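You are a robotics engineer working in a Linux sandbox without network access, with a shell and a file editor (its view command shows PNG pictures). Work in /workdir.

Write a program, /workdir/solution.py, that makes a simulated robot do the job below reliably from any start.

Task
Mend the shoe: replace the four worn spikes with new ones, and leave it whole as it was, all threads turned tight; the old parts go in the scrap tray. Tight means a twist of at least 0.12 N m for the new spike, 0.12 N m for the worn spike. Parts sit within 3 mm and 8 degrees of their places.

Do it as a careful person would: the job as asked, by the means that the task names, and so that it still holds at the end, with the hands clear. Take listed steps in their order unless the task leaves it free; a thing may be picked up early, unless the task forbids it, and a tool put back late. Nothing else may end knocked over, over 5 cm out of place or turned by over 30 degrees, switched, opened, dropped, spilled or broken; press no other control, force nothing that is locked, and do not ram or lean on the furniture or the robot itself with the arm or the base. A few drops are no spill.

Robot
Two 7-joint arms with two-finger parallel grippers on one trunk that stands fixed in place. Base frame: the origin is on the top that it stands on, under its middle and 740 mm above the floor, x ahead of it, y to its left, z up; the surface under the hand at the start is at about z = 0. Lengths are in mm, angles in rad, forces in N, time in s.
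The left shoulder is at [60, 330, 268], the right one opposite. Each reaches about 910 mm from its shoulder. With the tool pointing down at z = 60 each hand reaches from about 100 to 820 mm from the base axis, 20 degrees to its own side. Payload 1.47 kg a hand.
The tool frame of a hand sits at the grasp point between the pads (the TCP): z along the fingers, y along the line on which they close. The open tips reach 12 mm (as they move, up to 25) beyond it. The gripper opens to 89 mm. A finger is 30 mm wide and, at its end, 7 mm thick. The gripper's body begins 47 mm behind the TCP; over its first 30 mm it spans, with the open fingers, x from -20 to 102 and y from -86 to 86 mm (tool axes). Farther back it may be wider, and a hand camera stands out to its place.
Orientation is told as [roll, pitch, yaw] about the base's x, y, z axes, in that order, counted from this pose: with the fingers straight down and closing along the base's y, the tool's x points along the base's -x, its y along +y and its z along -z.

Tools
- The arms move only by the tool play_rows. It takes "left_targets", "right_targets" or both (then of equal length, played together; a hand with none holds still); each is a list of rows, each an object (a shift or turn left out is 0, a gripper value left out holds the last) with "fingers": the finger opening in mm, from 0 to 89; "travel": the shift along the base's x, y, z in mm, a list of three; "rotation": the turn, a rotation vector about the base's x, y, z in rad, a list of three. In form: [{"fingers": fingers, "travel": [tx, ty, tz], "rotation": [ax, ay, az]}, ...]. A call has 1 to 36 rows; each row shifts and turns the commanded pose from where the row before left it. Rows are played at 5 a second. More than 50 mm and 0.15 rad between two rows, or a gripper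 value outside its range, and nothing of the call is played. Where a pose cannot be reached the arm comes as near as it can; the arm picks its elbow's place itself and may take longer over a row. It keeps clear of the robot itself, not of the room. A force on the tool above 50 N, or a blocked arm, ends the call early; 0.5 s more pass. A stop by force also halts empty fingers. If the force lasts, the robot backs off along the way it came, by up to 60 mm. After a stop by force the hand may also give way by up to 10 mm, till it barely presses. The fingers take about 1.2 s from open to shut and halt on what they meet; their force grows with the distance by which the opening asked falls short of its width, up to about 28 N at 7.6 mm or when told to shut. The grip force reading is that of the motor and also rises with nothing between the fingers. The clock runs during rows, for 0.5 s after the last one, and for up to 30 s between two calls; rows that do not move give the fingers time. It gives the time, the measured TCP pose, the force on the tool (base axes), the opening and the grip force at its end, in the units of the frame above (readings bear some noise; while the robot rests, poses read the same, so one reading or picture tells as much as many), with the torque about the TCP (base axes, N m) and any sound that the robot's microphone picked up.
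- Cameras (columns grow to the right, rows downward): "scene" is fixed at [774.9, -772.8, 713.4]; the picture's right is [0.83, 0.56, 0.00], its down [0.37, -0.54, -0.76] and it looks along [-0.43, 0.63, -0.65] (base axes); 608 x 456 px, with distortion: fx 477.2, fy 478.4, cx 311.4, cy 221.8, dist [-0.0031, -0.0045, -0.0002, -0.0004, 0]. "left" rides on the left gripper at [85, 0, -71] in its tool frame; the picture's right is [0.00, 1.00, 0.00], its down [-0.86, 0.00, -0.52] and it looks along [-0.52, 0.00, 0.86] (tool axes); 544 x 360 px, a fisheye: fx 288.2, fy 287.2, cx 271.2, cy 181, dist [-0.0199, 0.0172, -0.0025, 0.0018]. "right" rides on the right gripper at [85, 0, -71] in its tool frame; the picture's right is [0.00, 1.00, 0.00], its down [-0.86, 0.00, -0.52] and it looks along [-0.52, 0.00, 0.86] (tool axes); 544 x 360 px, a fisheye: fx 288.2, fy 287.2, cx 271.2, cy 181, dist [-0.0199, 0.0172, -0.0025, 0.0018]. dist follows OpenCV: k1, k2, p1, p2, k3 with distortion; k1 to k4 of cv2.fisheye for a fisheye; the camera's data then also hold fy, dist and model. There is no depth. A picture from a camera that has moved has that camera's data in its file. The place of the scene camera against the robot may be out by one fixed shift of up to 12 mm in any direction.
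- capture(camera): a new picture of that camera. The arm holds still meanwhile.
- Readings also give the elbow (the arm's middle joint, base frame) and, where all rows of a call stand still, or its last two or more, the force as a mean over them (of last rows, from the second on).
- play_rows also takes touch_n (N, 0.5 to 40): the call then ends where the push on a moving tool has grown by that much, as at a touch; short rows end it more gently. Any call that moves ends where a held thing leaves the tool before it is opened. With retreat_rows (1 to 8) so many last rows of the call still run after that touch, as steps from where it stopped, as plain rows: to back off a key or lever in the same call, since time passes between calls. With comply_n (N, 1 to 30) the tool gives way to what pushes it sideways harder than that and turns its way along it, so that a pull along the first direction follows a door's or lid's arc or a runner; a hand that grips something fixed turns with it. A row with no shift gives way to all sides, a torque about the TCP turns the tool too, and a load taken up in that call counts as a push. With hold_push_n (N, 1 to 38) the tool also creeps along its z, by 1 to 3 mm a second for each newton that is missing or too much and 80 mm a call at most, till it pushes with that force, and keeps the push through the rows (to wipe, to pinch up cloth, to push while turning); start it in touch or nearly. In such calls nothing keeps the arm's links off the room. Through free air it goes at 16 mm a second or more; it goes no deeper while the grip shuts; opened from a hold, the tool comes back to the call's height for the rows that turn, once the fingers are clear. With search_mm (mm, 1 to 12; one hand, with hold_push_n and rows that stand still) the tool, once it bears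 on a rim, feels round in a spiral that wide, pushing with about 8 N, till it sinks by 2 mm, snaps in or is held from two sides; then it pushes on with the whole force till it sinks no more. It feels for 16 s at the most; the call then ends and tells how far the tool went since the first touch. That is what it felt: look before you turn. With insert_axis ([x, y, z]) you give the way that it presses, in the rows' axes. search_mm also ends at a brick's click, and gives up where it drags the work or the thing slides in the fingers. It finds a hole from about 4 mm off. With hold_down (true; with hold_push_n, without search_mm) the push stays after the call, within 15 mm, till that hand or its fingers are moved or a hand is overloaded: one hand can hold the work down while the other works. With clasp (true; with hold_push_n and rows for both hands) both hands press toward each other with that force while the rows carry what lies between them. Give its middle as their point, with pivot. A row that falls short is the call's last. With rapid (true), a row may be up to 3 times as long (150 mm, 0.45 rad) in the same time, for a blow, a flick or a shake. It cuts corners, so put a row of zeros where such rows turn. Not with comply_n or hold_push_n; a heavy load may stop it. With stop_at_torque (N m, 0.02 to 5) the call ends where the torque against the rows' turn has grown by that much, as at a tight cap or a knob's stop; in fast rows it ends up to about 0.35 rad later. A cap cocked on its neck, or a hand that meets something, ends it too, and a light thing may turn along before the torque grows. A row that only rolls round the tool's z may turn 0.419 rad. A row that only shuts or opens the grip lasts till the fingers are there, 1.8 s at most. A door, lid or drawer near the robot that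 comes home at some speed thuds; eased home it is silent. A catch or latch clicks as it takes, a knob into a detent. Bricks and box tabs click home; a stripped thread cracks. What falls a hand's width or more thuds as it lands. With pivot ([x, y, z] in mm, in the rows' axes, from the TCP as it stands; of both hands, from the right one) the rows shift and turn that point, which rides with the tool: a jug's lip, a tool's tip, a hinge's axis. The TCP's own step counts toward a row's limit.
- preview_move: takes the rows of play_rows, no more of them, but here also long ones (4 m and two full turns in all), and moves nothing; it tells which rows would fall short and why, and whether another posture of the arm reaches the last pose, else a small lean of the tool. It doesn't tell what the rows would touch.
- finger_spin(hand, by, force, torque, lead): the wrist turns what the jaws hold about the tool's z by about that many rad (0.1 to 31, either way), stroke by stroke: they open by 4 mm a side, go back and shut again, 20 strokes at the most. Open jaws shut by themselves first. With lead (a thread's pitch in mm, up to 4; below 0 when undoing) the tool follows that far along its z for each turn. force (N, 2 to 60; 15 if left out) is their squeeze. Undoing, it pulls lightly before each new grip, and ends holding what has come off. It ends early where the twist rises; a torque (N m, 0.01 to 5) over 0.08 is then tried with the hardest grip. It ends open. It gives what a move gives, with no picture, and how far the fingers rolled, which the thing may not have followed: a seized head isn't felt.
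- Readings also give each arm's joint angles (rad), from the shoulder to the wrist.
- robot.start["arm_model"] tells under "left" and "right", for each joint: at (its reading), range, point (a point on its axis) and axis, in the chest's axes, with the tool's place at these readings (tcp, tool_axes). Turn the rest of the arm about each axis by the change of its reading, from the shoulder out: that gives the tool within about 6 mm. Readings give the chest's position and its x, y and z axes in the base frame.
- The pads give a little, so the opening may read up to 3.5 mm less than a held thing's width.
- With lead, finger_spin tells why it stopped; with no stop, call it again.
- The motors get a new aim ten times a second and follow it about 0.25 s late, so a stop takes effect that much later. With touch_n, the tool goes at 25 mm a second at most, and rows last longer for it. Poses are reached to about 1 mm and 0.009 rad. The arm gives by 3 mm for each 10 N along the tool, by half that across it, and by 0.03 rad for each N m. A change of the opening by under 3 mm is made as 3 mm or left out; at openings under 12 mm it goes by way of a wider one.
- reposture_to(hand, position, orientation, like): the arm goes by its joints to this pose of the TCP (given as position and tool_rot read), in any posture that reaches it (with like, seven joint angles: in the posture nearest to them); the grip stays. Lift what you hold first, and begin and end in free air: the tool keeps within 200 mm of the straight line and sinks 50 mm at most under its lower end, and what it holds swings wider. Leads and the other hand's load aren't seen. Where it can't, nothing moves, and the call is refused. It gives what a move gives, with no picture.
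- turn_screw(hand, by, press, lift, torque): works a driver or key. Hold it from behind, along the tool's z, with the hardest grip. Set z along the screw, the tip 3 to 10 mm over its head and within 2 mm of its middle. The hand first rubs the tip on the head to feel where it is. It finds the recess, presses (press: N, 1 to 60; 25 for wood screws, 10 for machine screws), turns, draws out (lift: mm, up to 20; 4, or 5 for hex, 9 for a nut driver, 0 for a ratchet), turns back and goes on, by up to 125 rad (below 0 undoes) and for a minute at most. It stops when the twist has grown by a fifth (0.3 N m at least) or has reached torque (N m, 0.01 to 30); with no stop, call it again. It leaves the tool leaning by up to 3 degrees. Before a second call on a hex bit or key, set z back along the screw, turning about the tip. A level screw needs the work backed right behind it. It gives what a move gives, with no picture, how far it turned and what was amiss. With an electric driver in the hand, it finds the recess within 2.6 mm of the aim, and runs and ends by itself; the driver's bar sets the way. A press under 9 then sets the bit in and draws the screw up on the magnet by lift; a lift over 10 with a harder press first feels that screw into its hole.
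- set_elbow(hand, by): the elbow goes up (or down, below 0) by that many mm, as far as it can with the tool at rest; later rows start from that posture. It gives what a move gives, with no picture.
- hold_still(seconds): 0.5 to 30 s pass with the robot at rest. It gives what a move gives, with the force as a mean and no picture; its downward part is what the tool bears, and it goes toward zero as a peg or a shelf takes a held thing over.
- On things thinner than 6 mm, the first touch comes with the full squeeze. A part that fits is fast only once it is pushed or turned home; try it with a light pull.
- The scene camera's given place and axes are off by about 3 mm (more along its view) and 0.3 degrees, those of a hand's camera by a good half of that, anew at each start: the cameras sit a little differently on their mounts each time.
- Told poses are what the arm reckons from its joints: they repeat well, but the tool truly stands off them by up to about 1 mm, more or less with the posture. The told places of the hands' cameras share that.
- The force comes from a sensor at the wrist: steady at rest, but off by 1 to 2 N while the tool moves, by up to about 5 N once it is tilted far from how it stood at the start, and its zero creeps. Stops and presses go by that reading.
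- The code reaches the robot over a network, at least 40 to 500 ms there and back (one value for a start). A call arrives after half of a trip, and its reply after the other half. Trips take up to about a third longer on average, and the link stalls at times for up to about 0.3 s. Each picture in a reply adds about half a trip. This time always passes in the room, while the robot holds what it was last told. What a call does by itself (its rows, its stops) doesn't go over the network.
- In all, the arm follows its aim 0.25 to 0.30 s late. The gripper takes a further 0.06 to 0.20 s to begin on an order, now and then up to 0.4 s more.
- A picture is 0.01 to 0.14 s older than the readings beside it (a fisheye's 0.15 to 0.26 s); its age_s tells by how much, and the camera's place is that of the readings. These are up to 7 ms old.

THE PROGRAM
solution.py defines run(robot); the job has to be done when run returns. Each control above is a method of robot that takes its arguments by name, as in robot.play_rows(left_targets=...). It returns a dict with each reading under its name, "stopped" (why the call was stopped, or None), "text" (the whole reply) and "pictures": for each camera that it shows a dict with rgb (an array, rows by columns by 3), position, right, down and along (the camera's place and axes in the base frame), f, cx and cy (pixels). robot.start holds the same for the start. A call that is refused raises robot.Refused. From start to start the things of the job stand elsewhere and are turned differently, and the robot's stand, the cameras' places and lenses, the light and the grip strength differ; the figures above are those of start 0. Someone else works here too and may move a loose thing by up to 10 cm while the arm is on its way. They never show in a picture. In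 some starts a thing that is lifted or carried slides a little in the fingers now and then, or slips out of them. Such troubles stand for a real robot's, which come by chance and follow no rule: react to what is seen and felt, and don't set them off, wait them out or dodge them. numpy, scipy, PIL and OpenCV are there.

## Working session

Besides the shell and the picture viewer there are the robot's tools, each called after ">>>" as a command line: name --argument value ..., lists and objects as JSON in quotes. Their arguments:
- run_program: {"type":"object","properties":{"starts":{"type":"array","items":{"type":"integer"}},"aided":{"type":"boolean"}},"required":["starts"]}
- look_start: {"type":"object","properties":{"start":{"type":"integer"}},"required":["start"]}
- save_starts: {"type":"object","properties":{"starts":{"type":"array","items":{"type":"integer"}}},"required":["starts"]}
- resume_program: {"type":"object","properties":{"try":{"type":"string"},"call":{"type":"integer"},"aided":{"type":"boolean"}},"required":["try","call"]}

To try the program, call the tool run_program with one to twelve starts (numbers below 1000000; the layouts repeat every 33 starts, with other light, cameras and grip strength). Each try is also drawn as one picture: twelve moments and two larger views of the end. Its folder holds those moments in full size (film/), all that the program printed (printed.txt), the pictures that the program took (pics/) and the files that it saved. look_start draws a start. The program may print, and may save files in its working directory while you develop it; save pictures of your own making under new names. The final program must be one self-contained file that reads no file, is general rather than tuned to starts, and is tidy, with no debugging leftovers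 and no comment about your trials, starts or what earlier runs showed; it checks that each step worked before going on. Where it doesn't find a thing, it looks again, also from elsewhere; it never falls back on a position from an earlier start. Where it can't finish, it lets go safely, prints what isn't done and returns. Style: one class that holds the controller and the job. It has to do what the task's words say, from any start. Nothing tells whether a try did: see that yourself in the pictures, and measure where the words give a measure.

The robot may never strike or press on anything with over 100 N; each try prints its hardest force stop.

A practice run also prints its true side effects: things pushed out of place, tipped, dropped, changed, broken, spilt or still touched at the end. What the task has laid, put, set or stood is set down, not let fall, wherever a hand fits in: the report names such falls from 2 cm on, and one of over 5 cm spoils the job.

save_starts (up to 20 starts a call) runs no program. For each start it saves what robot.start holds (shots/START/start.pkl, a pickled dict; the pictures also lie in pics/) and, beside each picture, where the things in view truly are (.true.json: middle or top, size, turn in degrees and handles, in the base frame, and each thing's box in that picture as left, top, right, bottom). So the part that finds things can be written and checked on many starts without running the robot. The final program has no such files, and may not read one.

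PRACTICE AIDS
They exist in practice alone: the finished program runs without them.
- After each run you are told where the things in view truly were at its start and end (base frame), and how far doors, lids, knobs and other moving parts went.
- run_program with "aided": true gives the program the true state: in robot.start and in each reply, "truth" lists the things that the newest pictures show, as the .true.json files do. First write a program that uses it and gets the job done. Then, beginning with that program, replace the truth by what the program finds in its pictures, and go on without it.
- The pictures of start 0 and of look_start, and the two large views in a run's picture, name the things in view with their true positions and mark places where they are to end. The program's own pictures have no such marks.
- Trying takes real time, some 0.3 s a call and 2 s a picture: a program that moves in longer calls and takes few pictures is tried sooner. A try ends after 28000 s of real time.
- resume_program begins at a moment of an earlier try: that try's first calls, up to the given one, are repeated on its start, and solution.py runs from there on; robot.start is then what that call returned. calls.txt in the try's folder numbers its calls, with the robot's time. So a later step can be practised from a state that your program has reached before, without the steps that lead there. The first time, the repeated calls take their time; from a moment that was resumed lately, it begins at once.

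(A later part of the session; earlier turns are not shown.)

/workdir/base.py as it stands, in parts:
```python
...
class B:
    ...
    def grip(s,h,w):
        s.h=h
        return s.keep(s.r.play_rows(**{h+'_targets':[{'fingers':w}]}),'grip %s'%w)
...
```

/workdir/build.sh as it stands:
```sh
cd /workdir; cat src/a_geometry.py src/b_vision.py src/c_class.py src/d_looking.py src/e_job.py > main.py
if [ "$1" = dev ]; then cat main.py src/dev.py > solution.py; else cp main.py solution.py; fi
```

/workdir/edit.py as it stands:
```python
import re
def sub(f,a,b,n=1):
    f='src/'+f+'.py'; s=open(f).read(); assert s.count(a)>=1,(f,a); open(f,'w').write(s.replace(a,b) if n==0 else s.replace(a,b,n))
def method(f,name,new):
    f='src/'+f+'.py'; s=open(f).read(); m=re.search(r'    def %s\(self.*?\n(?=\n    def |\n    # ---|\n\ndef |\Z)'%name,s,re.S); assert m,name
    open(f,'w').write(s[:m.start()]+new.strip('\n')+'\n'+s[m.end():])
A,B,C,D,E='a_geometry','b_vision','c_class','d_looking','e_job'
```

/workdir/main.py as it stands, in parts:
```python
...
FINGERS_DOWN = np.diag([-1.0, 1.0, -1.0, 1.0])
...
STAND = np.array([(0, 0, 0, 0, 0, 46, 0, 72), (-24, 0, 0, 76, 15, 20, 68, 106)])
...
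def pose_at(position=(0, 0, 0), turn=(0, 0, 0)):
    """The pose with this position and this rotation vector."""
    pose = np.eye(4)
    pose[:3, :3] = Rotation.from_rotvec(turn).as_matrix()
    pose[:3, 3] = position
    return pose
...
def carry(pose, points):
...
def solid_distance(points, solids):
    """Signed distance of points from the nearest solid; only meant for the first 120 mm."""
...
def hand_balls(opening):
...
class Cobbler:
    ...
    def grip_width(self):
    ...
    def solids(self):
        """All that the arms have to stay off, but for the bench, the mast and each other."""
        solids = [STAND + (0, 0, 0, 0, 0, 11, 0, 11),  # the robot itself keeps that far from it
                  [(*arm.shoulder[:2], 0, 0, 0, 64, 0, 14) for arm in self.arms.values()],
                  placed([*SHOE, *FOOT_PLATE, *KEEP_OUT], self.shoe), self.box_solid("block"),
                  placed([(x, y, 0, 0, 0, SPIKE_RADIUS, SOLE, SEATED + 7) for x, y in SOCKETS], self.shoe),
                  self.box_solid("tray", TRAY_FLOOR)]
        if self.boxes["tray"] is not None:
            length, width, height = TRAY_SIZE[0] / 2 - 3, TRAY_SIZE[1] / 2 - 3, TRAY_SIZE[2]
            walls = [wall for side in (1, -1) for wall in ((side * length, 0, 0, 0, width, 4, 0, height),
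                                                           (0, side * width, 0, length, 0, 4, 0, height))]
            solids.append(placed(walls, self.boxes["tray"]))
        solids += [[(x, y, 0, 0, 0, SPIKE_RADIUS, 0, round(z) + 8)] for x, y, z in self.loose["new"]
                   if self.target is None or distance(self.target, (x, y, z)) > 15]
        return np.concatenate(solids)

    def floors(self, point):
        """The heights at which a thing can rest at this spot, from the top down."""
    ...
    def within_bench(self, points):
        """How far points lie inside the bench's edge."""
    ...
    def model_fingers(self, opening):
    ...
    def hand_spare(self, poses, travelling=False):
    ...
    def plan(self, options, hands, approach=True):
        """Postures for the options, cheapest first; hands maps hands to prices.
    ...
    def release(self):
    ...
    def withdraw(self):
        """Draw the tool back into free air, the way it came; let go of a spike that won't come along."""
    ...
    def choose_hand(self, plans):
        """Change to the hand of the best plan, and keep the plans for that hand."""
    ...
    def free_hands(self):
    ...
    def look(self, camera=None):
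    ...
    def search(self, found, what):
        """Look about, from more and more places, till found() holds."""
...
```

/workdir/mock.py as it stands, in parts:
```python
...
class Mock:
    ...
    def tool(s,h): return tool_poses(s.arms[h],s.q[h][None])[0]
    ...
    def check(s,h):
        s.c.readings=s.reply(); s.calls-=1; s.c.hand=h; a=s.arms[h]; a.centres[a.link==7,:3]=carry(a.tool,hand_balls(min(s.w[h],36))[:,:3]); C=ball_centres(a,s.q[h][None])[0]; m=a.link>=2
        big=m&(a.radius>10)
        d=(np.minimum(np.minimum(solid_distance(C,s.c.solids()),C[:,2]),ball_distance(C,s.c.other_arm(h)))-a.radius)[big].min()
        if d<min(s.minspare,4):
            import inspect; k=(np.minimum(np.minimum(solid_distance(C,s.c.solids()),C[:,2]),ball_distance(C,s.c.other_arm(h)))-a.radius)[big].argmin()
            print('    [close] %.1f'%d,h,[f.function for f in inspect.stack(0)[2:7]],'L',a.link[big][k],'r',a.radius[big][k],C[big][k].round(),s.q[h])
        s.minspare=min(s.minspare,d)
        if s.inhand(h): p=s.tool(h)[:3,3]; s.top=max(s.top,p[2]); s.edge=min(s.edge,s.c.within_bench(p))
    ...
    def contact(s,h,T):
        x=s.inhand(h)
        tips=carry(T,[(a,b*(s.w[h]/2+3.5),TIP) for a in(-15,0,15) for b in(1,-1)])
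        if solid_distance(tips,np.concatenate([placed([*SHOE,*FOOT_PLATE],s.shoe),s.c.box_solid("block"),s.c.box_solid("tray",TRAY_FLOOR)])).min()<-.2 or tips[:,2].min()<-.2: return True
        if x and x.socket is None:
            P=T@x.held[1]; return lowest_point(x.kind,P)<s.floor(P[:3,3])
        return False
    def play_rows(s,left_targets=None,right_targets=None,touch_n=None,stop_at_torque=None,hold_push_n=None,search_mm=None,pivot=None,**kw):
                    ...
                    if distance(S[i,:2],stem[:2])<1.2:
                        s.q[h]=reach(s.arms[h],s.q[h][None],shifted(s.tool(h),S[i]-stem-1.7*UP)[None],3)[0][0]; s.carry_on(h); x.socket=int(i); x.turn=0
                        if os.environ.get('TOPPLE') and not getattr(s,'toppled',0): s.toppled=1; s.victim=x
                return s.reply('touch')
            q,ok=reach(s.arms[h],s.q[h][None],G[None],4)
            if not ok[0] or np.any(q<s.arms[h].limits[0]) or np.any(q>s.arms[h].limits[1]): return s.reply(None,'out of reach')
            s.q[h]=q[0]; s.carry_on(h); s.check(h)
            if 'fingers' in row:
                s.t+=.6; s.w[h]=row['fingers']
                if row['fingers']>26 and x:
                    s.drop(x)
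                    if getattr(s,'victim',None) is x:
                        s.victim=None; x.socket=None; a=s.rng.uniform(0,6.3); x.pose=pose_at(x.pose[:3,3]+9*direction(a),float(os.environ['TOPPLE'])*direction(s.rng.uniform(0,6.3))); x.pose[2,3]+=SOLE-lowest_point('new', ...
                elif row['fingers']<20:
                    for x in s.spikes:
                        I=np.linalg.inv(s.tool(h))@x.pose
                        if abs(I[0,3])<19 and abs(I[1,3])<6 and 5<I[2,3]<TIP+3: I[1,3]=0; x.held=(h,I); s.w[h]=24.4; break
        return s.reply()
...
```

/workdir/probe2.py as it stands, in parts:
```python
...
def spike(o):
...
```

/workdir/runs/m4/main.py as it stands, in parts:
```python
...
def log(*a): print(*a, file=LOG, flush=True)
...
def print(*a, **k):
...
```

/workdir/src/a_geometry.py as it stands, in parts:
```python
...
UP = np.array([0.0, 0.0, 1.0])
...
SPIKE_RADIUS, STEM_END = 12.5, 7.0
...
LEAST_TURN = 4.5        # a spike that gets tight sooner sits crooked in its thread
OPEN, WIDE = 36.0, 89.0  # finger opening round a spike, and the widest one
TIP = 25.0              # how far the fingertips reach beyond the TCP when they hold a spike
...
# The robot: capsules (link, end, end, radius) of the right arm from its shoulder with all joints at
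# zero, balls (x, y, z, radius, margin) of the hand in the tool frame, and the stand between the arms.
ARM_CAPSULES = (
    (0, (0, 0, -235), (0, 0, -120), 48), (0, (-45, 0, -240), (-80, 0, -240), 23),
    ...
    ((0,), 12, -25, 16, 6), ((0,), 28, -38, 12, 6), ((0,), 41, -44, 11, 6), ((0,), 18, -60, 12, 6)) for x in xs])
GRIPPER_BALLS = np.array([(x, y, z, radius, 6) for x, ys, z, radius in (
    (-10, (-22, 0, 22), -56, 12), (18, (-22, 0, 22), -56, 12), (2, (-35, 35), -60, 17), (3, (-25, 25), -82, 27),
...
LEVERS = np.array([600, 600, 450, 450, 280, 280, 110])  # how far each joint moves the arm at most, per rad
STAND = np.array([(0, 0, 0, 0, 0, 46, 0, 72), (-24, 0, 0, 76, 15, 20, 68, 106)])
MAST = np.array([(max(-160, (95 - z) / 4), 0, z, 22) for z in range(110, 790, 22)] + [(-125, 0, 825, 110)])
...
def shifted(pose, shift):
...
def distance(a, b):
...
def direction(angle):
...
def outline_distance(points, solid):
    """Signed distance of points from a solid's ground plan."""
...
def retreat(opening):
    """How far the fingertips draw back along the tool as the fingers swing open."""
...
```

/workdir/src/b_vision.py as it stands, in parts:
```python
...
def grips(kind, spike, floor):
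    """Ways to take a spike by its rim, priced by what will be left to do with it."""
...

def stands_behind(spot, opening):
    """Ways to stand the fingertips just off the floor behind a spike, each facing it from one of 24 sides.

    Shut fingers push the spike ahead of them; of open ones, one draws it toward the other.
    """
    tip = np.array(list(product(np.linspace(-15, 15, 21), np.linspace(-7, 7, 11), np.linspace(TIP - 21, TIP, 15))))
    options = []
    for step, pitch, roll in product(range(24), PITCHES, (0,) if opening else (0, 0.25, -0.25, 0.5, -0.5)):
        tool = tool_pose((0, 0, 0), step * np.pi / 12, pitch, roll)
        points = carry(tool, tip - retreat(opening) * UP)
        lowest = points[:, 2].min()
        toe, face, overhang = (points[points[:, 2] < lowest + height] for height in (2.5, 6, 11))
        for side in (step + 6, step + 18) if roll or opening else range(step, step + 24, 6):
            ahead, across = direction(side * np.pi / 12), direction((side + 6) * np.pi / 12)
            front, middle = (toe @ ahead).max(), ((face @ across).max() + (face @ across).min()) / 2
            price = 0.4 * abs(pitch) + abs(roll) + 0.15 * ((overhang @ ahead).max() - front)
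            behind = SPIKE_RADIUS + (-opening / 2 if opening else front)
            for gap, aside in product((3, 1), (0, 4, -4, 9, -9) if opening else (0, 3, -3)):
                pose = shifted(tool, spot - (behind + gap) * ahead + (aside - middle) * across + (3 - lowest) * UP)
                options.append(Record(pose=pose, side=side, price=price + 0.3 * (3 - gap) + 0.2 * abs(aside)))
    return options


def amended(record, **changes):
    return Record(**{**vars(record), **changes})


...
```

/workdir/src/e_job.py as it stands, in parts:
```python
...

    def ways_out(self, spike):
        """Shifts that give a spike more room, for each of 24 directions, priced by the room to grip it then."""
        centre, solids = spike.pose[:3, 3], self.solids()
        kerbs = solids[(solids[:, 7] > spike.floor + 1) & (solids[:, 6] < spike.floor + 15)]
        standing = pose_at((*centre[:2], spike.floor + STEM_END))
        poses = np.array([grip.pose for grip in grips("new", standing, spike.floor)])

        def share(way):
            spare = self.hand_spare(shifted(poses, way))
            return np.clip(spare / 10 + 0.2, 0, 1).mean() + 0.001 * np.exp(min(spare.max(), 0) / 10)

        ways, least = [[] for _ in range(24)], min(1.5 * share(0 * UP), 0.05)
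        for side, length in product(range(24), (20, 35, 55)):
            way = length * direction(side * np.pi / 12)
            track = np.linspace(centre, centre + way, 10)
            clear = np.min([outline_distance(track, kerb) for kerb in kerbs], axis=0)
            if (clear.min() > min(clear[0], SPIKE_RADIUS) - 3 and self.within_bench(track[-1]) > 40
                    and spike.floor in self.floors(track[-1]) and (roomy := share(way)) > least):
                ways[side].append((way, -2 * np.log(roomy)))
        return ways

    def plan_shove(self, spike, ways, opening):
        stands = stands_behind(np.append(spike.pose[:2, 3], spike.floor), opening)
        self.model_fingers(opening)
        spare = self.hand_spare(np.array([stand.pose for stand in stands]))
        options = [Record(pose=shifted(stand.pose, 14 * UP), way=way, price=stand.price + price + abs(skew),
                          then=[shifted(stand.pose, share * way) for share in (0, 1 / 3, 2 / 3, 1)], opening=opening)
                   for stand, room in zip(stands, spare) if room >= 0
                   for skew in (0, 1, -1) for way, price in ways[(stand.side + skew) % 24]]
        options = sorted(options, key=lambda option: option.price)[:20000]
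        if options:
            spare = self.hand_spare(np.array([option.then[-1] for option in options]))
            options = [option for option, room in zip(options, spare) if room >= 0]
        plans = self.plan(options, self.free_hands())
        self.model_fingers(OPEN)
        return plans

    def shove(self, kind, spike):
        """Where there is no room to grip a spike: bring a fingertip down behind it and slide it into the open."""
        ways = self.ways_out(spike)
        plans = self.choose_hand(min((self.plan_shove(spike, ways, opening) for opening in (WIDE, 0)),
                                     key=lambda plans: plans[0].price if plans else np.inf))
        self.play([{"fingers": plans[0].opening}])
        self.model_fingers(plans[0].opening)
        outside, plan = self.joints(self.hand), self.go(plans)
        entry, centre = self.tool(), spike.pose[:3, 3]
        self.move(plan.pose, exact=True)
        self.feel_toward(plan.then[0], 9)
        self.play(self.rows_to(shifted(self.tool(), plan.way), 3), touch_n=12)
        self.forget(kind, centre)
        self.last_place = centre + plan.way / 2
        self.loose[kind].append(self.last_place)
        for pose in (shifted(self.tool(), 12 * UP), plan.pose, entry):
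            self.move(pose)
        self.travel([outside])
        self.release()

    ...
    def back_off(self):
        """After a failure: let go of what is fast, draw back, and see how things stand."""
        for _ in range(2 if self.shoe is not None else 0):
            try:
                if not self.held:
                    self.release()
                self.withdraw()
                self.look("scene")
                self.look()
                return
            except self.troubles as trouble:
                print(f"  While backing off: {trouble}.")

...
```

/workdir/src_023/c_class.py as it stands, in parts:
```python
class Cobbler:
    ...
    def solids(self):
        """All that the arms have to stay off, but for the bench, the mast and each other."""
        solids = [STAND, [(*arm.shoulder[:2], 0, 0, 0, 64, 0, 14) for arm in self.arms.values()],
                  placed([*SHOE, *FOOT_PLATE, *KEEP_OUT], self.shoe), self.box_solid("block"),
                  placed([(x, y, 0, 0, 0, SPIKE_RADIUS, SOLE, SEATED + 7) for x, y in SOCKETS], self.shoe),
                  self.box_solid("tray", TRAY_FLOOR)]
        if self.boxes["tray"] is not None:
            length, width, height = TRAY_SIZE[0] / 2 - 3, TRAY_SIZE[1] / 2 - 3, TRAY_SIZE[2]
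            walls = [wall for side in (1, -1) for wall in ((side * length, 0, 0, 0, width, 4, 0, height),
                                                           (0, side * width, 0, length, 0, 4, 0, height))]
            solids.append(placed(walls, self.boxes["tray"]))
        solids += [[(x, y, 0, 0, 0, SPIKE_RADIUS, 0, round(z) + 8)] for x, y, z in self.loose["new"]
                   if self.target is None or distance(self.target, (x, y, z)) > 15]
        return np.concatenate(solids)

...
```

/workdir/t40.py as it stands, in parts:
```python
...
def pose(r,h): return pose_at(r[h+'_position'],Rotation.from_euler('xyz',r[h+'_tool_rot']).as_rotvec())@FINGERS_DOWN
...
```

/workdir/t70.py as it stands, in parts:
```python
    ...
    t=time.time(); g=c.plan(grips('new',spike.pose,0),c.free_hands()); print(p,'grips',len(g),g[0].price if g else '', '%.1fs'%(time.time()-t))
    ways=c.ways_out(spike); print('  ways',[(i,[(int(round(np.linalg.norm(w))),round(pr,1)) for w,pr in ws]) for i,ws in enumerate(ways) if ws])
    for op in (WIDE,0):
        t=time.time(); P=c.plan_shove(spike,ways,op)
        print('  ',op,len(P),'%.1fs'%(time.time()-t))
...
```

```bash
cd /workdir && grep -l "robot's body" runs/*/log.txt runs/*/printed.txt runs/*/calls.txt 2>/dev/null; grep -h "robot's body" runs/*/log.txt | cut -c1-420 | head -20; ls runs/023_start121; cat probe2.py | head -50
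```

```text
runs/015_start26/log.txt
runs/018_start38/log.txt
runs/018_start47/log.txt
runs/007_start0/printed.txt
runs/018_start38/printed.txt
runs/032_start121/printed.txt
429 fetch>drag_out>move r 3x{'travel': [15.51, -3.65, -9.3]}  t 809.5 p [110.8, -200.6, 53.2] r [-0.463, 0.973, 2.372] F [-0.1, 0.1, 0.3] Tz 0.02 w 0.0  ["right hand out of reach, approached as far as the arm can: row 3 (row 3: the arm would meet the robot's body; short by 7.0 mm and 0.0 rad)"]
447 fetch>drag_out>move r 3x{'travel': [15.48, -3.59, -9.33]}  t 854.0 p [102.2, -198.9, 59.2] r [-0.459, 0.972, 2.372] F [0.0, 0.1, 0.1] Tz 0.02 w 0.0  ["right hand out of reach, approached as far as the arm can: row 3 (row 3: the arm would meet the robot's body; short by 19.0 mm and 0.0 rad)"]
471 fetch>drag_out>move r 3x{'travel': [15.37, -3.7, -9.34]}  t 899.0 p [109.0, -200.4, 54.6] r [-0.462, 0.963, 2.37] F [-0.2, 0.0, 0.1] Tz 0.03 w 0.0  ["right hand out of reach, approached as far as the arm can: row 3 (row 3: the arm would meet the robot's body; short by 9.0 mm and 0.0 rad)"]
186 travel><genexpr>>swing r   t 442.4 p [-46.1, -177.5, 579.7] r [0.292, 0.154, 3.117] F [0.0, 0.5, 0.0] Tz -0.01 w 35.5 q [1.204, -0.351, 0.539, 1.162, 0.14, 2.595, 1.841] ['stops so far: 2', "stopped (right hand): the arm was blocked (arm near the robot's body); the commanded pose is now the measured one"]
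  That failed: stopped (right hand): the arm was blocked (arm near the robot's body); the commanded pose is now the measured one.
190 travel><genexpr>>swing r   t 446.9 p [-46.1, -177.5, 579.7] r [0.293, 0.153, 3.117] F [0.0, 0.6, 0.2] Tz -0.02 w 35.5 q [1.204, -0.351, 0.539, 1.162, 0.14, 2.595, 1.841] ['stops so far: 3', "stopped (right hand): the arm was blocked (arm near the robot's body); the commanded pose is now the measured one"]
  That failed: stopped (right hand): the arm was blocked (arm near the robot's body); the commanded pose is now the measured one.
194 travel><genexpr>>swing r   t 451.4 p [-46.1, -177.5, 579.7] r [0.291, 0.154, 3.117] F [-0.4, 0.5, 0.4] Tz -0.01 w 35.5 q [1.203, -0.351, 0.539, 1.162, 0.14, 2.595, 1.841] ['stops so far: 4', "stopped (right hand): the arm was blocked (arm near the robot's body); the commanded pose is now the measured one"]
  That failed: stopped (right hand): the arm was blocked (arm near the robot's body); the commanded pose is now the measured one.
198 travel><genexpr>>swing r   t 455.8 p [-46.1, -177.5, 579.6] r [0.293, 0.153, 3.117] F [-0.3, 0.5, 0.3] Tz -0.01 w 35.5 q [1.203, -0.351, 0.539, 1.162, 0.14, 2.595, 1.841] ['stops so far: 5', "stopped (right hand): the arm was blocked (arm near the robot's body); the commanded pose is now the measured one"]
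  That failed: stopped (right hand): the arm was blocked (arm near the robot's body); the commanded pose is now the measured one.
202 travel><genexpr>>swing r   t 460.2 p [-46.1, -177.5, 579.6] r [0.294, 0.153, 3.117] F [-0.2, 0.3, 0.3] Tz -0.01 w 35.5 q [1.203, -0.351, 0.539, 1.162, 0.14, 2.595, 1.841] ['stops so far: 6', "stopped (right hand): the arm was blocked (arm near the robot's body); the commanded pose is now the measured one"]
  That failed: stopped (right hand): the arm was blocked (arm near the robot's body); the commanded pose is now the measured one.
206 travel><genexpr>>swing r   t 464.6 p [-46.1, -177.5, 579.6] r [0.294, 0.153, 3.117] F [-0.2, 0.6, 0.2] Tz -0.02 w 35.5 q [1.203, -0.351, 0.539, 1.162, 0.14, 2.595, 1.841] ['stops so far: 7', "stopped (right hand): the arm was blocked (arm near the robot's body); the commanded pose is now the measured one"]
  That failed: stopped (right hand): the arm was blocked (arm near the robot's body); the commanded pose is now the measured one.
134 fetch>pick_up>move r 4x{'travel': [-0.17, -0.08, -9.92]} {'touch_n': 10.0} t 288.1 p [285.9, -370.4, 76.9] r [-0.005, 0.005, 0.26] F [0.0, -0.4, -0.1] Tz 0.01 w 36.4  ["right hand out of reach, approached as far as the arm can: row 2 (row 2: the arm would meet the robot's body; short by 7.0 mm and 0.0 rad)"]
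299 fetch>pick_up>move r 4x{'travel': [-0.09, -0.06, -9.95]} {'touch_n': 10.0} t 626.8 p [286.0, -370.7, 75.6] r [0.003, -0.003, 0.262] F [0.1, -0.5, -0.2] Tz 0.0 w 36.0  ["right hand out of reach, approached as far as the arm can: row 2 (row 2: the arm would meet the robot's body; short by 6.0 mm and 0.0 rad)"]
calls.txt
film
film.png
pics
printed.txt
solution.py
def show(tag, o):
    extra = [l for l in o["text"].split("\n") if l and not l.startswith(("left_", "right_", "chest", "time", "right joints", "left joints", "truth"))]
    print(tag, o["time"], o["right_position"], o["right_tool_rot"], o["right_force"], o["right_torque"], o["right_grip_width"], o["right_joint angles"], extra)
def spike(o):
    for t in o.get("truth") or []:
        if t["name"] == "new spike" and abs(t["centre"][0]-218)<20 and abs(t["centre"][1]-78)<20: print(t)
def run(robot):
    show("start", robot.start)
    spike(robot.capture(camera="right"))
```

```bash
cd /workdir && cut -c1-520 runs/032_start121/printed.txt | head -30; ls runs/032_start121; cat runs/032_start121/solution.py | head -60
```

```text
time: 1064.4
right_position: [60.3, -57.7, 49.0]
right_tool_rot: [0.663, 0.822, -0.223]
right_force: [-0.1, 0.2, -0.5]
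right_torque: [0.03, 0.0, 0.0]
right_grip_width: 0.0
right_grasp_force: 21.3
right_joint angles: [2.283, -1.168, -2.416, 2.911, -2.374, -0.003, -0.475]
right_elbow: [272.2, -523.0, 346.9]
right hand out of reach, approached as far as the arm can: row 6 (row 6: the arm would meet the robot's body; short by 9.0 mm and 0.0 rad)
right joints allow a turn about the tool's z of: [0.175, -3.491]
stops so far: 1, the hardest at 59 N
{'name': 'new spike', 'centre': [80.0, -21.0, 7.0], 'size': [25.0, 25.0, 14.0], 'yaw': 76.0, 'tilt': 0, 'foot_top_z': [0.0, 15.0]}
calls.txt
film
film.png
pics
printed.txt
solution.py
def run(robot):
    o = robot.start
    print("\n".join(l for l in o["text"].split("\n") if not l.startswith(("left", "chest", "truth")))[:1500])
    o = robot.capture(camera="scene")
    o = robot.capture(camera="right")
    for t in o.get("truth") or []:
        if t["name"] == "new spike" and t["centre"][2] < 50: print(t)
```

```bash
cd /workdir && cat > t73.py <<'EOF'
import re,glob,numpy as np
from main import *
np.set_printoptions(precision=1,suppress=True,linewidth=170)
def clear(p,r,w):
    T=pose_at(p,Rotation.from_euler('xyz',r).as_rotvec())@FINGERS_DOWN; B=hand_balls(w); C=carry(T,B[:,:3])
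    out=[]
    for k in range(2):
        d=solid_distance(C,STAND[k:k+1])-B[:,3]; out.append((round(float(d.min()),1),B[d.argmin()][:4].tolist()))
    return out
print('refused',clear([60.3,-57.7,49],[.663,.822,-.223],0))
R=[]
for f in sorted(glob.glob('runs/*/log.txt')):
    for l in open(f):
        m=re.search(r' p (\[[^\]]*\]) r (\[[^\]]*\]) F (\[[^\]]*\]).* w ([0-9.]+)',l)
        if m:
            p=eval(m[1])
            if np.hypot(p[0],p[1])<220 and p[2]<200:
                c=clear(p,eval(m[2]),float(m[4])); R.append((c,f,l[:40],p,m[3],'reach' in l))
for k in range(2):
    print(k)
    for r in sorted(R,key=lambda r:r[0][k][0])[:10]: print('  ',r[0][k],*r[1:])
EOF
python t73.py
```

```text
refused [(10.7, [11.5, 3.5, 20.5, 3.5]), (12.3, [11.5, 5.0, 9.0, 5.0])]
0
   (8.5, [0.0, 41.0, -44.0, 11.0]) runs/022_start88/log.txt 379 fetch>shove>move l 2x{'travel': [0.0 [75.4, -60.4, 46.4] [0.5, -0.1, -0.1] False
   (8.9, [87.0, 0.0, -80.0, 21.0]) runs/017_start22/log.txt 140 fetch>shove>feel_toward l 9x{'travel [120.0, -44.0, 35.0] [0.1, 0.5, 0.3] False
   (9.1, [0.0, 41.0, -44.0, 11.0]) runs/022_start88/log.txt 378 fetch>shove l 17x{'travel': [-2.94,  [75.0, -61.0, 33.9] [0.8, 0.2, -0.3] False
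   (9.2, [2.0, -35.0, -60.0, 17.0]) runs/024_start121/log.txt 138 fetch>shove>move r 2x{'travel': [0.0 [98.9, -59.1, 42.8] [0.7, 0.2, 0.1] False
   (9.4, [87.0, 0.0, -80.0, 21.0]) runs/017_start22/log.txt 139 fetch>shove>move l 8x{'travel': [0.0 [120.5, -43.7, 45.1] [0.0, 0.5, 0.2] False
   (9.5, [2.0, -35.0, -60.0, 17.0]) runs/024_start121/log.txt 137 fetch>shove r 7x{'travel': [-2.76, 0 [99.2, -59.2, 30.6] [0.7, 0.1, -0.1] False
   (9.6, [87.0, 0.0, -80.0, 21.0]) runs/017_start22/log.txt 143 fetch>shove>move l 3x{'travel': [0.1 [120.2, -43.6, 45.4] [0.1, 0.5, -0.4] False
   (18.6, [-11.5, 21.55, 20.475471698113207, 3.5]) runs/022_start88/log.txt 415 fetch>pick_up>feel_toward l 14x{'tra [67.1, -68.5, 30.2] [0.6, 0.2, 0.2] False
   (19.0, [87.0, 0.0, -80.0, 21.0]) runs/033_start121/log.txt 417 fetch>shove r 7x{'travel': [0.0, 2.8 [116.3, -55.6, 36.5] [0.2, 0.1, -0.5] False
   (19.5, [87.0, 0.0, -80.0, 21.0]) runs/m4/log.txt 236 scrap>put_down>feel_toward r 26x{'tr [147.3844936874383, -76.80359178307867, 34.09954081240079] [0, 0, 0] False
1
   (2.9, [-48.0, 8.0, -84.0, 10.0]) runs/018_start39/log.txt 320 fetch>pick_up>feel_toward r 14x{'tra [99.8, 53.6, 29.4] [0.9, 0.7, 0.6] False
   (2.9, [-48.0, 8.0, -84.0, 10.0]) runs/018_start39/log.txt 321 fetch>pick_up>shut r 1x{'fingers': 0 [99.8, 53.7, 29.4] [0.9, 0.5, 0.6] False
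   (3.0, [-48.0, 8.0, -84.0, 10.0]) runs/018_start39/log.txt 322 back_off>release r 1x{'fingers': 36. [99.9, 53.7, 29.3] [0.9, 0.7, 0.7] False
   (5.9, [-48.0, 8.0, -84.0, 10.0]) runs/017_start13/log.txt 229 fetch>pick_up>feel_toward l 13x{'tra [124.0, -0.9, 29.4] [0.5, -0.1, 0.2] False
   (5.9, [-48.0, 8.0, -84.0, 10.0]) runs/017_start13/log.txt 230 fetch>pick_up>shut l 1x{'fingers': 0 [124.0, -1.0, 29.5] [0.4, -0.2, 0.3] False
   (9.4, [-10.0, 22.0, -56.0, 12.0]) runs/018_start39/log.txt 319 fetch>pick_up>move r 4x{'travel': [- [100.1, 53.5, 50.2] [1.1, 0.8, 0.7] False
   (9.6, [0.0, 58.9, -44.0, 11.0]) runs/022_start92/log.txt 75 fetch>pick_up>move l 4x{'travel': [-0 [102.5, -93.7, 50.6] [-0.2, -0.1, 0.3] False
   (9.9, [0.0, 59.0, -44.0, 11.0]) runs/017_start13/log.txt 228 fetch>pick_up>move l 3x{'travel': [0 [124.0, -0.8, 48.8] [0.5, -0.1, 0.2] False
   (9.9, [0.0, 58.9, -44.0, 11.0]) runs/022_start92/log.txt 76 fetch>pick_up>feel_toward l 14x{'trav [102.7, -93.5, 30.7] [0.0, -0.3, 0.1] False
   (10.0, [3.0, 25.0, -82.0, 27.0]) runs/022_start92/log.txt 77 fetch>pick_up>shut l 1x{'fingers': 0} [102.6, -93.5, 30.9] [0.0, -0.3, 0.4] False
```

```bash
cd /workdir && grep -n "STAND" src/*.py && cat > ed35.py <<'EOF'
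from edit import *
sub(A,'''STAND = np.array([(0, 0, 0, 0, 0, 46, 0, 72), (-24, 0, 0, 76, 15, 20, 68, 106)])''',
'''STAND = np.array([(0, 0, 0, 0, 0, 57, 0, 40), (0, 0, 0, 0, 0, 49, 0, 75), (-24, 0, 0, 76, 15, 22, 68, 108)])''')
sub(A,'''and the stand between the arms.''','''and the stand between the arms
# with the room that the robot keeps round it.''')
sub(C,'''        solids = [STAND + (0, 0, 0, 0, 0, 11, 0, 11),  # the robot itself keeps that far from it
                  [(*arm.shoulder''','''        solids = [STAND, [(*arm.shoulder''')
s=open('src/b_vision.py').read()
a=s.index('def stands_behind'); b=s.index('def amended')
s=s[:a]+'''def stands_behind(spot, opening, sides, random, count=20000):
    """Ways to stand the fingertips just off the floor behind a spike: poses, the sides they face, and prices.

    Shut fingers push the spike ahead of them; of open ones, one draws it toward the other.
    """
    side, quarter = random.choice(sides, count), random.choice((1, 3) if opening else (0, 1, 1, 2, 3, 3), count)
    skew, pitch, roll, aside, gap = random.uniform((-0.25, -0.6, -0.6, -3, 0.5), (0.25, 1, 0.6, 3, 3), (count, 5)).T
    flat = quarter % 2  # the flat of a finger leads, not its edge
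    pitch, roll = pitch * (random.random(count) < 0.8), roll * flat * (random.random(count) < 0.7) * (not opening)
    skew, aside = skew * flat, aside * (1 + 2 * flat * (np.abs(pitch) < 0.1))
    turns = Rotation.from_euler("xyz", np.c_[roll, pitch, skew + quarter * np.pi / 2]).as_matrix() @ FINGERS_DOWN[:3, :3]
    ahead, across, up = np.moveaxis(turns @ (FINGERTIP - retreat(opening) * UP).T, 1, 0)
    lowest = up.min(1)
    farthest = lambda values, height: np.where(up < lowest[:, None] + height, values, -np.inf).max(1)
    front, middle = farthest(ahead, 2.5), (farthest(across, 6) - farthest(-across, 6)) / 2
    poses = np.tile(np.eye(4), (count, 1, 1))
    poses[:, :3, :3] = turns
    poses[:, :3, 3] = np.c_[-front - SPIKE_RADIUS - gap, aside - middle, 3 - lowest]
    poses[:, :3, 3] += (opening / 2 + 7) * bool(opening) * turns[:, :, 1] * np.sign(turns[:, :1, 1])
    facing = np.array([pose_at(spot, step * np.pi / 12 * UP) for step in range(24)])
    prices = (0.4 * np.abs(pitch) + np.abs(roll) + 2 * np.abs(skew) + 0.1 * np.abs(aside) + 0.3 * (3 - gap)
              + 0.15 * (farthest(ahead, 11) - front))
    return facing[side] @ poses, side, prices


'''+s[b:]
open('src/b_vision.py','w').write(s)
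sub(A,'''GRIPPER_BALLS = ''','''FINGERTIP = np.array([(x, y, z) for x, y, z in product(range(-15, 16, 2), (-7, 7), TIP - np.arange(0, 21, 2))
                      if abs(x) == 15 or z == TIP])  # points on the edges of the shut tips
GRIPPER_BALLS = ''')
method(E,'ways_out','''
    def ways_out(self, spike):
        """Shifts that give a spike more room, by which of 24 ways they point, priced by the room to grip it then."""
        centre, solids = spike.pose[:3, 3], self.solids()
        kerbs = solids[(solids[:, 7] > spike.floor + 1) & (solids[:, 6] < spike.floor + 15)]
        standing = pose_at((*centre[:2], spike.floor + STEM_END))
        poses = np.array([grip.pose for grip in grips("new", standing, spike.floor)])

        def share(way):
            spare = self.hand_spare(shifted(poses, way))
            return np.clip(spare / 10 + 0.2, 0, 1).mean() + 0.001 * np.exp(min(spare.max(), 0) / 10)

        ways, least = {}, min(2 * share(0 * UP), 0.05)
        for side, length in product(range(24), (20, 35, 55)):
            way = length * direction(side * np.pi / 12)
            track = np.linspace(centre, centre + way, 10)
            clear = np.min([outline_distance(track, kerb) for kerb in kerbs], axis=0)
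            if (clear.min() > min(clear[0], SPIKE_RADIUS) - 3 and self.within_bench(track[-1]) > 40
                    and spike.floor in self.floors(track[-1]) and (roomy := share(way)) > least):
                ways.setdefault(side, []).append((way, -2 * np.log(roomy)))
        return ways
''')
method(E,'plan_shove','''
    def plan_shove(self, spike, ways, opening):
        self.model_fingers(opening)
        poses, sides, prices = stands_behind(np.append(spike.pose[:2, 3], spike.floor), opening, [*ways], self.random)
        free = np.flatnonzero(self.hand_spare(poses) >= 0)
        options = [Record(pose=shifted(poses[row], 14 * UP), way=way, price=prices[row] + price, opening=opening,
                          then=[shifted(poses[row], share * way) for share in (0, 1 / 3, 2 / 3, 1)])
                   for row in free[:1500] for way, price in ways[sides[row]]]
        if options:
            spare = self.hand_spare(np.array([option.then[-1] for option in options]))
            options = [option for option, room in zip(options, spare) if room >= 0]
        plans = self.plan(options, self.free_hands())
        self.model_fingers(OPEN)
        return plans
''')
sub(E,'''        plans = self.choose_hand(min((self.plan_shove(spike, ways, opening) for opening in (WIDE, 0)),
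                                     key=lambda plans: plans[0].price if plans else np.inf))
''','''        plans = [self.plan_shove(spike, ways, opening) for opening in (WIDE, 0) if ways]
        plans = self.choose_hand(min(filter(None, plans), key=lambda some: some[0].price, default=[]))
''')
EOF
python ed35.py && sh build.sh && sed -i "s/print('  ways',.*$/print('  ways',{i:[(int(round(np.linalg.norm(w))),round(float(pr),1)) for w,pr in ws] for i,ws in ways.items()} if os.environ.get('W') else len(ways))/" t70.py && OMP_NUM_THREADS=1 python t70.py 22 "[(118,-51),(118,-51),(126,-34),(110,-20),(118,-90)]"
```

```text
src/a_geometry.py:82:STAND = np.array([(0, 0, 0, 0, 0, 46, 0, 72), (-24, 0, 0, 76, 15, 20, 68, 106)])
src/c_class.py:64:        solids = [STAND + (0, 0, 0, 0, 0, 11, 0, 11),  # the robot itself keeps that far from it
src/d_looking.py:17:        blockers = np.concatenate([placed(SHOE, self.shoe), STAND])
src/d_looking.py:54:        solids = np.concatenate([placed(SHOE, self.shoe), STAND])
src/e_job.py:148:        tall = np.concatenate([placed([*SHOE, *KEEP_OUT], self.shoe), STAND,
(118, -51) grips 0  0.0s
  ways 10
   89.0 56 1.6s
      left 10.1 [-14.24 -53.13   0.  ] [123.93 -80.89  19.85] z [ 0.38 -0.01 -0.92] x [-0.92  0.03 -0.39] [-2.23  0.14 -2.47  2.37 -0.39  0.91 -1.36] True
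      left 10.1 [ -0. -55.   0.] [120.99 -82.15  19.54] z [ 0.35 -0.   -0.94] x [-0.93  0.01 -0.35] [-2.24  0.13 -2.47  2.35 -0.35  0.92 -1.37] True
      left 10.5 [-14.24 -53.13   0.  ] [123.93 -80.89  19.85] z [ 0.38 -0.01 -0.92] x [-0.92  0.03 -0.39] [-0.01  0.68  1.81  2.29 -1.05  1.4  -0.88] True
   0 0 3.1s
(118, -51) grips 0  0.0s
  ways 10
   89.0 52 1.7s
      left 10.0 [ -0. -55.   0.] [123.42 -82.04  19.92] z [ 0.39  0.01 -0.92] x [-0.92 -0.02 -0.39] [-2.24  0.12 -2.46  2.34 -0.41  0.95 -1.28] True
      left 10.1 [ -0. -55.   0.] [122.46 -80.66  19.76] z [ 0.38  0.02 -0.93] x [-0.93 -0.05 -0.38] [-2.25  0.12 -2.45  2.34 -0.38  0.96 -1.28] True
      left 10.2 [ -0. -55.   0.] [119.19 -81.98  19.34] z [ 0.34 -0.01 -0.94] x [-0.94  0.02 -0.34] [-2.24  0.14 -2.47  2.36 -0.33  0.91 -1.4 ] True
   0 0 2.9s
(126, -34) grips 0  0.0s
  ways 9
   89.0 0 1.2s
   0 0 0.9s
(110, -20) grips 0  0.0s
  ways 6
   89.0 0 1.0s
   0 0 0.8s
(118, -90) grips 22 5.810875095809435 0.4s
  ways 14
   89.0 538 10.1s
      left 5.3 [-14.24 -53.13   0.  ] [ 110.02 -118.45   17.98] z [ 0.21 -0.06 -0.98] x [-0.94  0.26 -0.22] [-2.17 -0.14 -2.56  2.36 -0.48  0.66 -1.48] False
      left 5.5 [-14.24 -53.13   0.  ] [ 113.78 -119.09   20.01] z [ 0.38 -0.11 -0.92] x [-0.88  0.26 -0.4 ] [-2.22  0.06 -2.46  2.32 -0.5   0.82 -1.5 ] True
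      left 5.5 [-14.24 -53.13   0.  ] [ 112.29 -118.     17.75] z [ 0.19 -0.04 -0.98] x [-0.96  0.21 -0.2 ] [-2.19 -0.15 -2.54  2.34 -0.45  0.68 -1.46] False
   0 37 3.1s
      left 5.9 [-27.5  -47.63   0.  ] [120.4  -79.38  31.41] z [ 0.42  0.24 -0.88] x [ 0.8  -0.54  0.24] [-2.45 -0.52 -2.04  2.08 -0.84  1.36  1.7 ] False
      left 5.9 [-27.5  -47.63   0.  ] [120.4  -79.38  31.41] z [ 0.42  0.24 -0.88] x [ 0.8  -0.54  0.24] [-2.46 -0.53 -2.03  2.08 -0.84  1.36  1.7 ] False
      left 5.9 [-27.5  -47.63   0.  ] [120.4  -79.38  31.41] z [ 0.42  0.24 -0.88] x [ 0.8  -0.54  0.24] [-2.6  -0.78 -1.8   2.06 -1.03  1.56  1.82] False
```

```bash
cd /workdir && cat > ed36.py <<'EOF'
from edit import *
sub(A,'OPEN, WIDE = 36.0, 89.0  # finger opening round a spike, and the widest one','OPEN, WIDE = 36.0, 88.0  # finger opening round a spike, and to hook one out of a corner')
sub(E,'''                if not self.held:
                    self.release()
                self.withdraw()
                self.look("scene")''','''                if not self.held and 2 < self.grip_width() < OPEN:
                    self.release()
                self.withdraw()
                if not self.held:
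                    self.release()
                self.look("scene")''')
s=open('mock.py').read()
s=s.replace("hand_balls(min(s.w[h],36))","hand_balls(s.w[h])").replace("(a,b*(s.w[h]/2+3.5),TIP) for","(a,b*(s.w[h]/2+3.5),TIP-retreat(s.w[h])) for")
s=s.replace("s.t+=.6; s.w[h]=row['fingers']","s.t+=.6; s.w[h]=row['fingers']\n                if s.w[h]>80 or s.w[h]==0 and s.tool(h)[2,3]>60 and not any(distance(y.pose[:3,3],s.tool(h)[:3,3])<40 for y in s.spikes): print('   [shove]',s.w[h],h)")
open('mock.py','w').write(s)
EOF
python ed36.py && sh build.sh && (for s in 0 100 200; do SEED=$s OMP_NUM_THREADS=1 python mock.py 22; done > mt2.txt 2>&1 & OMP_NUM_THREADS=1 python mock.py 13 20 26 28 > mt3.txt 2>&1; wait); cat mt2.txt mt3.txt
```

```text
22 OK  sim 831s calls 419 pics 54 minclear 6.5 top 243 edge 209 falls [] cpu 94s
       That failed: no hand can get there.
        [shove] 0 right
        [shove] 88.0 left
22 OK  sim 833s calls 417 pics 54 minclear 6.5 top 331 edge 215 falls [] cpu 87s
       That failed: no hand can get there.
        [shove] 0 right
        [shove] 88.0 left
22 OK  sim 887s calls 445 pics 54 minclear 6.4 top 302 edge 168 falls [] cpu 83s
        [shove] 88.0 left
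        [shove] 0 right
13 OK  sim 697s calls 346 pics 41 minclear 12.2 top 403 edge 234 falls [] cpu 42s
        [shove] 0 left
20 OK  sim 728s calls 365 pics 47 minclear 16.7 top 360 edge -279 falls [] cpu 89s
26 OK  sim 770s calls 381 pics 42 minclear 6.7 top 333 edge 116 falls [] cpu 60s
        [shove] 0 left
28 OK  sim 638s calls 327 pics 37 minclear 16.0 top 318 edge 249 falls [] cpu 40s
```

```bash
cd /workdir && sh build.sh dev; python t61.py 2>&1 | tail -30
```

```text
insert 182 0
  fast rise [-0.1  0.   0.   0.1  2.2] F before [-1.1  1.2  3.2 12.  17.8] F after [-10.6  -8.5  -6.4   4.4   7.3   9.6] side [ 5.2 12.7 21.1]
    [ 0.  17.7  9.6  3.1] ('018_start48', '210')
    [ 0.  17.8  7.8  3.8] ('018_start35', '332')
    [ 0.  17.1  7.2  3.1] ('022_start65', '72')
    [ 0.  13.9  6.6  4.9] ('018_start43', '153')
    [ 0.  11.5  6.5 12.3] ('020_start56', '71')
    [ 0.  11.4  5.9  2.9] ('020_start64', '156')
unscrew 421 187
  fast rise [0.  0.  0.  0.1 1.9] F before [-3.1 -0.9  0.2  2.1  3.8] F after [-12.8 -10.7  -9.   -5.5  -3.9   0.1] side [ 5.   8.9 11.1]
  free rise [2.5 3.1 3.9 4.6 5. ] F before [-1.  -0.5  0.1  1.7  2.5] F after [-1.4 -0.7 -0.1  0.3  0.5  0.7] side [0.4 0.9 1.3]
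    [1.9 0.9 0.1 0.2] ('022_start85', '34')
    [ 1.8  3.7 -0.7  3.5] ('022_start88', '40')
    [ 0.   3.8 -2.9  5.1] ('022_start88', '111')
    [ 0.   0.1 -3.6  5.8] ('020_start56', '31')
    [ 0.   0.  -3.9  5.5] ('020_start54', '31')
    [ 0.  -0.3 -4.   6.6] ('018_start41', '28')
Counter({'it sank and bears again, or is held from two sides': 123, 'the force on the tool passed its limit at 50 N (th': 2, "374 insert>start_thread l 2x{} {'hold_push_n': 8,": 1, "257 insert>start_thread l 2x{} {'hold_push_n': 8,": 1, "161 insert>start_thread l 2x{} {'hold_push_n': 8,": 1, "164 insert>start_thread r 2x{} {'hold_push_n': 8,": 1, "88 insert>start_thread l 2x{} {'hold_push_n': 8, '": 1, "338 insert>start_thread r 2x{} {'hold_push_n': 8,": 1, "67 insert>start_thread r 2x{} {'hold_push_n': 8, '": 1, "69 insert>start_thread r 2x{} {'hold_push_n': 8, '": 1, "306 insert>start_thread l 2x{} {'hold_push_n': 8,": 1, "328 insert>start_thread r 2x{} {'hold_push_n': 8,": 1, "150 insert>start_thread l 2x{} {'hold_push_n': 8,": 1, "255 insert>start_thread r 2x{} {'hold_push_n': 8,": 1, "342 insert>start_thread r 2x{} {'hold_push_n': 8,": 1, "209 insert>start_thread r 2x{} {'hold_push_n': 8,": 1, "72 insert>start_thread l 2x{} {'hold_push_n': 8, '": 1, "149 insert>start_thread l 2x{} {'hold_push_n': 8,": 1, "245 insert>start_thread l 2x{} {'hold_push_n': 8,": 1, "93 insert>start_thread l 2x{} {'hold_push_n': 8, '": 1, "151 insert>start_thread r 2x{} {'hold_push_n': 8,": 1, "206 insert>start_thread l 2x{} {'hold_push_n': 8,": 1, "405 insert>start_thread r 2x{} {'hold_push_n': 8,": 1, "310 insert>start_thread r 2x{} {'hold_push_n': 8,": 1, "196 insert>start_thread r 2x{} {'hold_push_n': 8,": 1, "428 insert>start_thread l 2x{} {'hold_push_n': 8,": 1, "67 insert>start_thread l 2x{} {'hold_push_n':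 8, '": 1, "242 insert>start_thread l 2x{} {'hold_push_n': 8,": 1, "323 insert>start_thread r 2x{} {'hold_push_n': 8,": 1, "163 insert>start_thread r 2x{} {'hold_push_n': 8,": 1, "364 insert>start_thread r 2x{} {'hold_push_n': 8,": 1, "152 insert>start_thread l 2x{} {'hold_push_n': 8,": 1, "232 insert>start_thread r 2x{} {'hold_push_n': 8,": 1, "321 insert>start_thread r 2x{} {'hold_push_n': 8,": 1, "238 insert>start_thread r 2x{} {'hold_push_n': 8,": 1, "68 insert>start_thread r 2x{} {'hold_push_n': 8, '": 1, "442 insert>start_thread l 2x{} {'hold_push_n': 8,": 1, "195 insert>start_thread l 2x{} {'hold_push_n': 8,": 1, "461 insert>start_thread l 2x{} {'hold_push_n': 8,": 1, "166 insert>start_thread l 2x{} {'hold_push_n': 8,": 1, "318 insert>start_thread l 2x{} {'hold_push_n': 8,": 1, "124 insert>start_thread l 2x{} {'hold_push_n': 8,": 1, "221 insert>start_thread l 2x{} {'hold_push_n': 8,": 1, "397 insert>start_thread r 2x{} {'hold_push_n': 8,": 1})
time [ 3.8  6.3 17.3 17.4 17.6] side [0.3 1.  2.  5.6] dz [-2.3 -1.8 -0.2  0.1  0.1]
[17.6  0.2  0.  -0.4] ("150 insert>start_thread l 2x{} {'hold_push_n': 8,", '018_start38', '150')
[17.6  0.1 -0.1 -0.3] ("397 insert>start_thread r 2x{} {'hold_push_n': 8,", '024_start121', '397')
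[17.5 -0.6  0.3 -0.2] ("255 insert>start_thread r 2x{} {'hold_push_n': 8,", '018_start39', '255')
[17.5 -0.4 -0.5 -0.1] ("342 insert>start_thread r 2x{} {'hold_push_n': 8,", '018_start39', '342')
[17.5 -0.6  0.  -0.4] ("93 insert>start_thread l 2x{} {'hold_push_n': 8, '", '018_start44', '93')
[17.5  0.2 -0.2 -0.9] ("461 insert>start_thread l 2x{} {'hold_push_n': 8,", '022_start92', '461')
[17.5  0.2  0.4 -0.6] ("124 insert>start_thread l 2x{} {'hold_push_n': 8,", '024_start119', '124')
[17.4 -0.3  0.1 -0.7] ("238 insert>start_thread r 2x{} {'hold_push_n': 8,", '022_start62', '238')
needed 17 of 167
[[5.7, 0.7, -0.6, -2.0], [8.8, -5.5, 1.1, -1.2], [17.2, -1.6, -1.8, -1.5], [5.6, 2.5, -0.4, -1.3], [17.3, -0.2, 0.8, -2.1], [6.2, -0.6, -0.3, -2.2], [5.7, -0.4, -0.5, -1.2], [17.2, 0.1, 0.2, -1.3], [5.6, 0.0, -0.5, -1.8], [7.1, -0.5, 0.3, -2.2], [6.3, -0.4, -0.8, -1.7], [17.2, 0.3, 0.5, -1.9], [6.7, 2.0, 0.5, -1.2], [14.7, 0.1, -0.7, -2.3], [17.3, 0.2, 0.3, -1.1], [9.3, 4.2, -2.1, -2.3], [8.3, -1.5, -1.7, -1.9], [6.3, -0.8, -0.7, -1.8], [6.3, -0.2, -1.0, -1.6]]
far [[8.8, -5.5, 1.1, -1.2], [17.2, -1.6, -1.8, -1.5], [5.5, -1.4, -2.1, 0.1], [5.6, 2.5, -0.4, -1.3], [4.2, -1.3, -1.5, -1.0], [11.7, -2.0, -1.7, 0.1], [8.1, -1.9, -2.5, -0.8], [3.8, 1.8, -0.8, -1.0], [6.7, 2.0, 0.5, -1.2], [9.3, 4.2, -2.1, -2.3], [17.3, -1.4, 1.0, 0.0], [8.3, -1.5, -1.7, -1.9]]
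```

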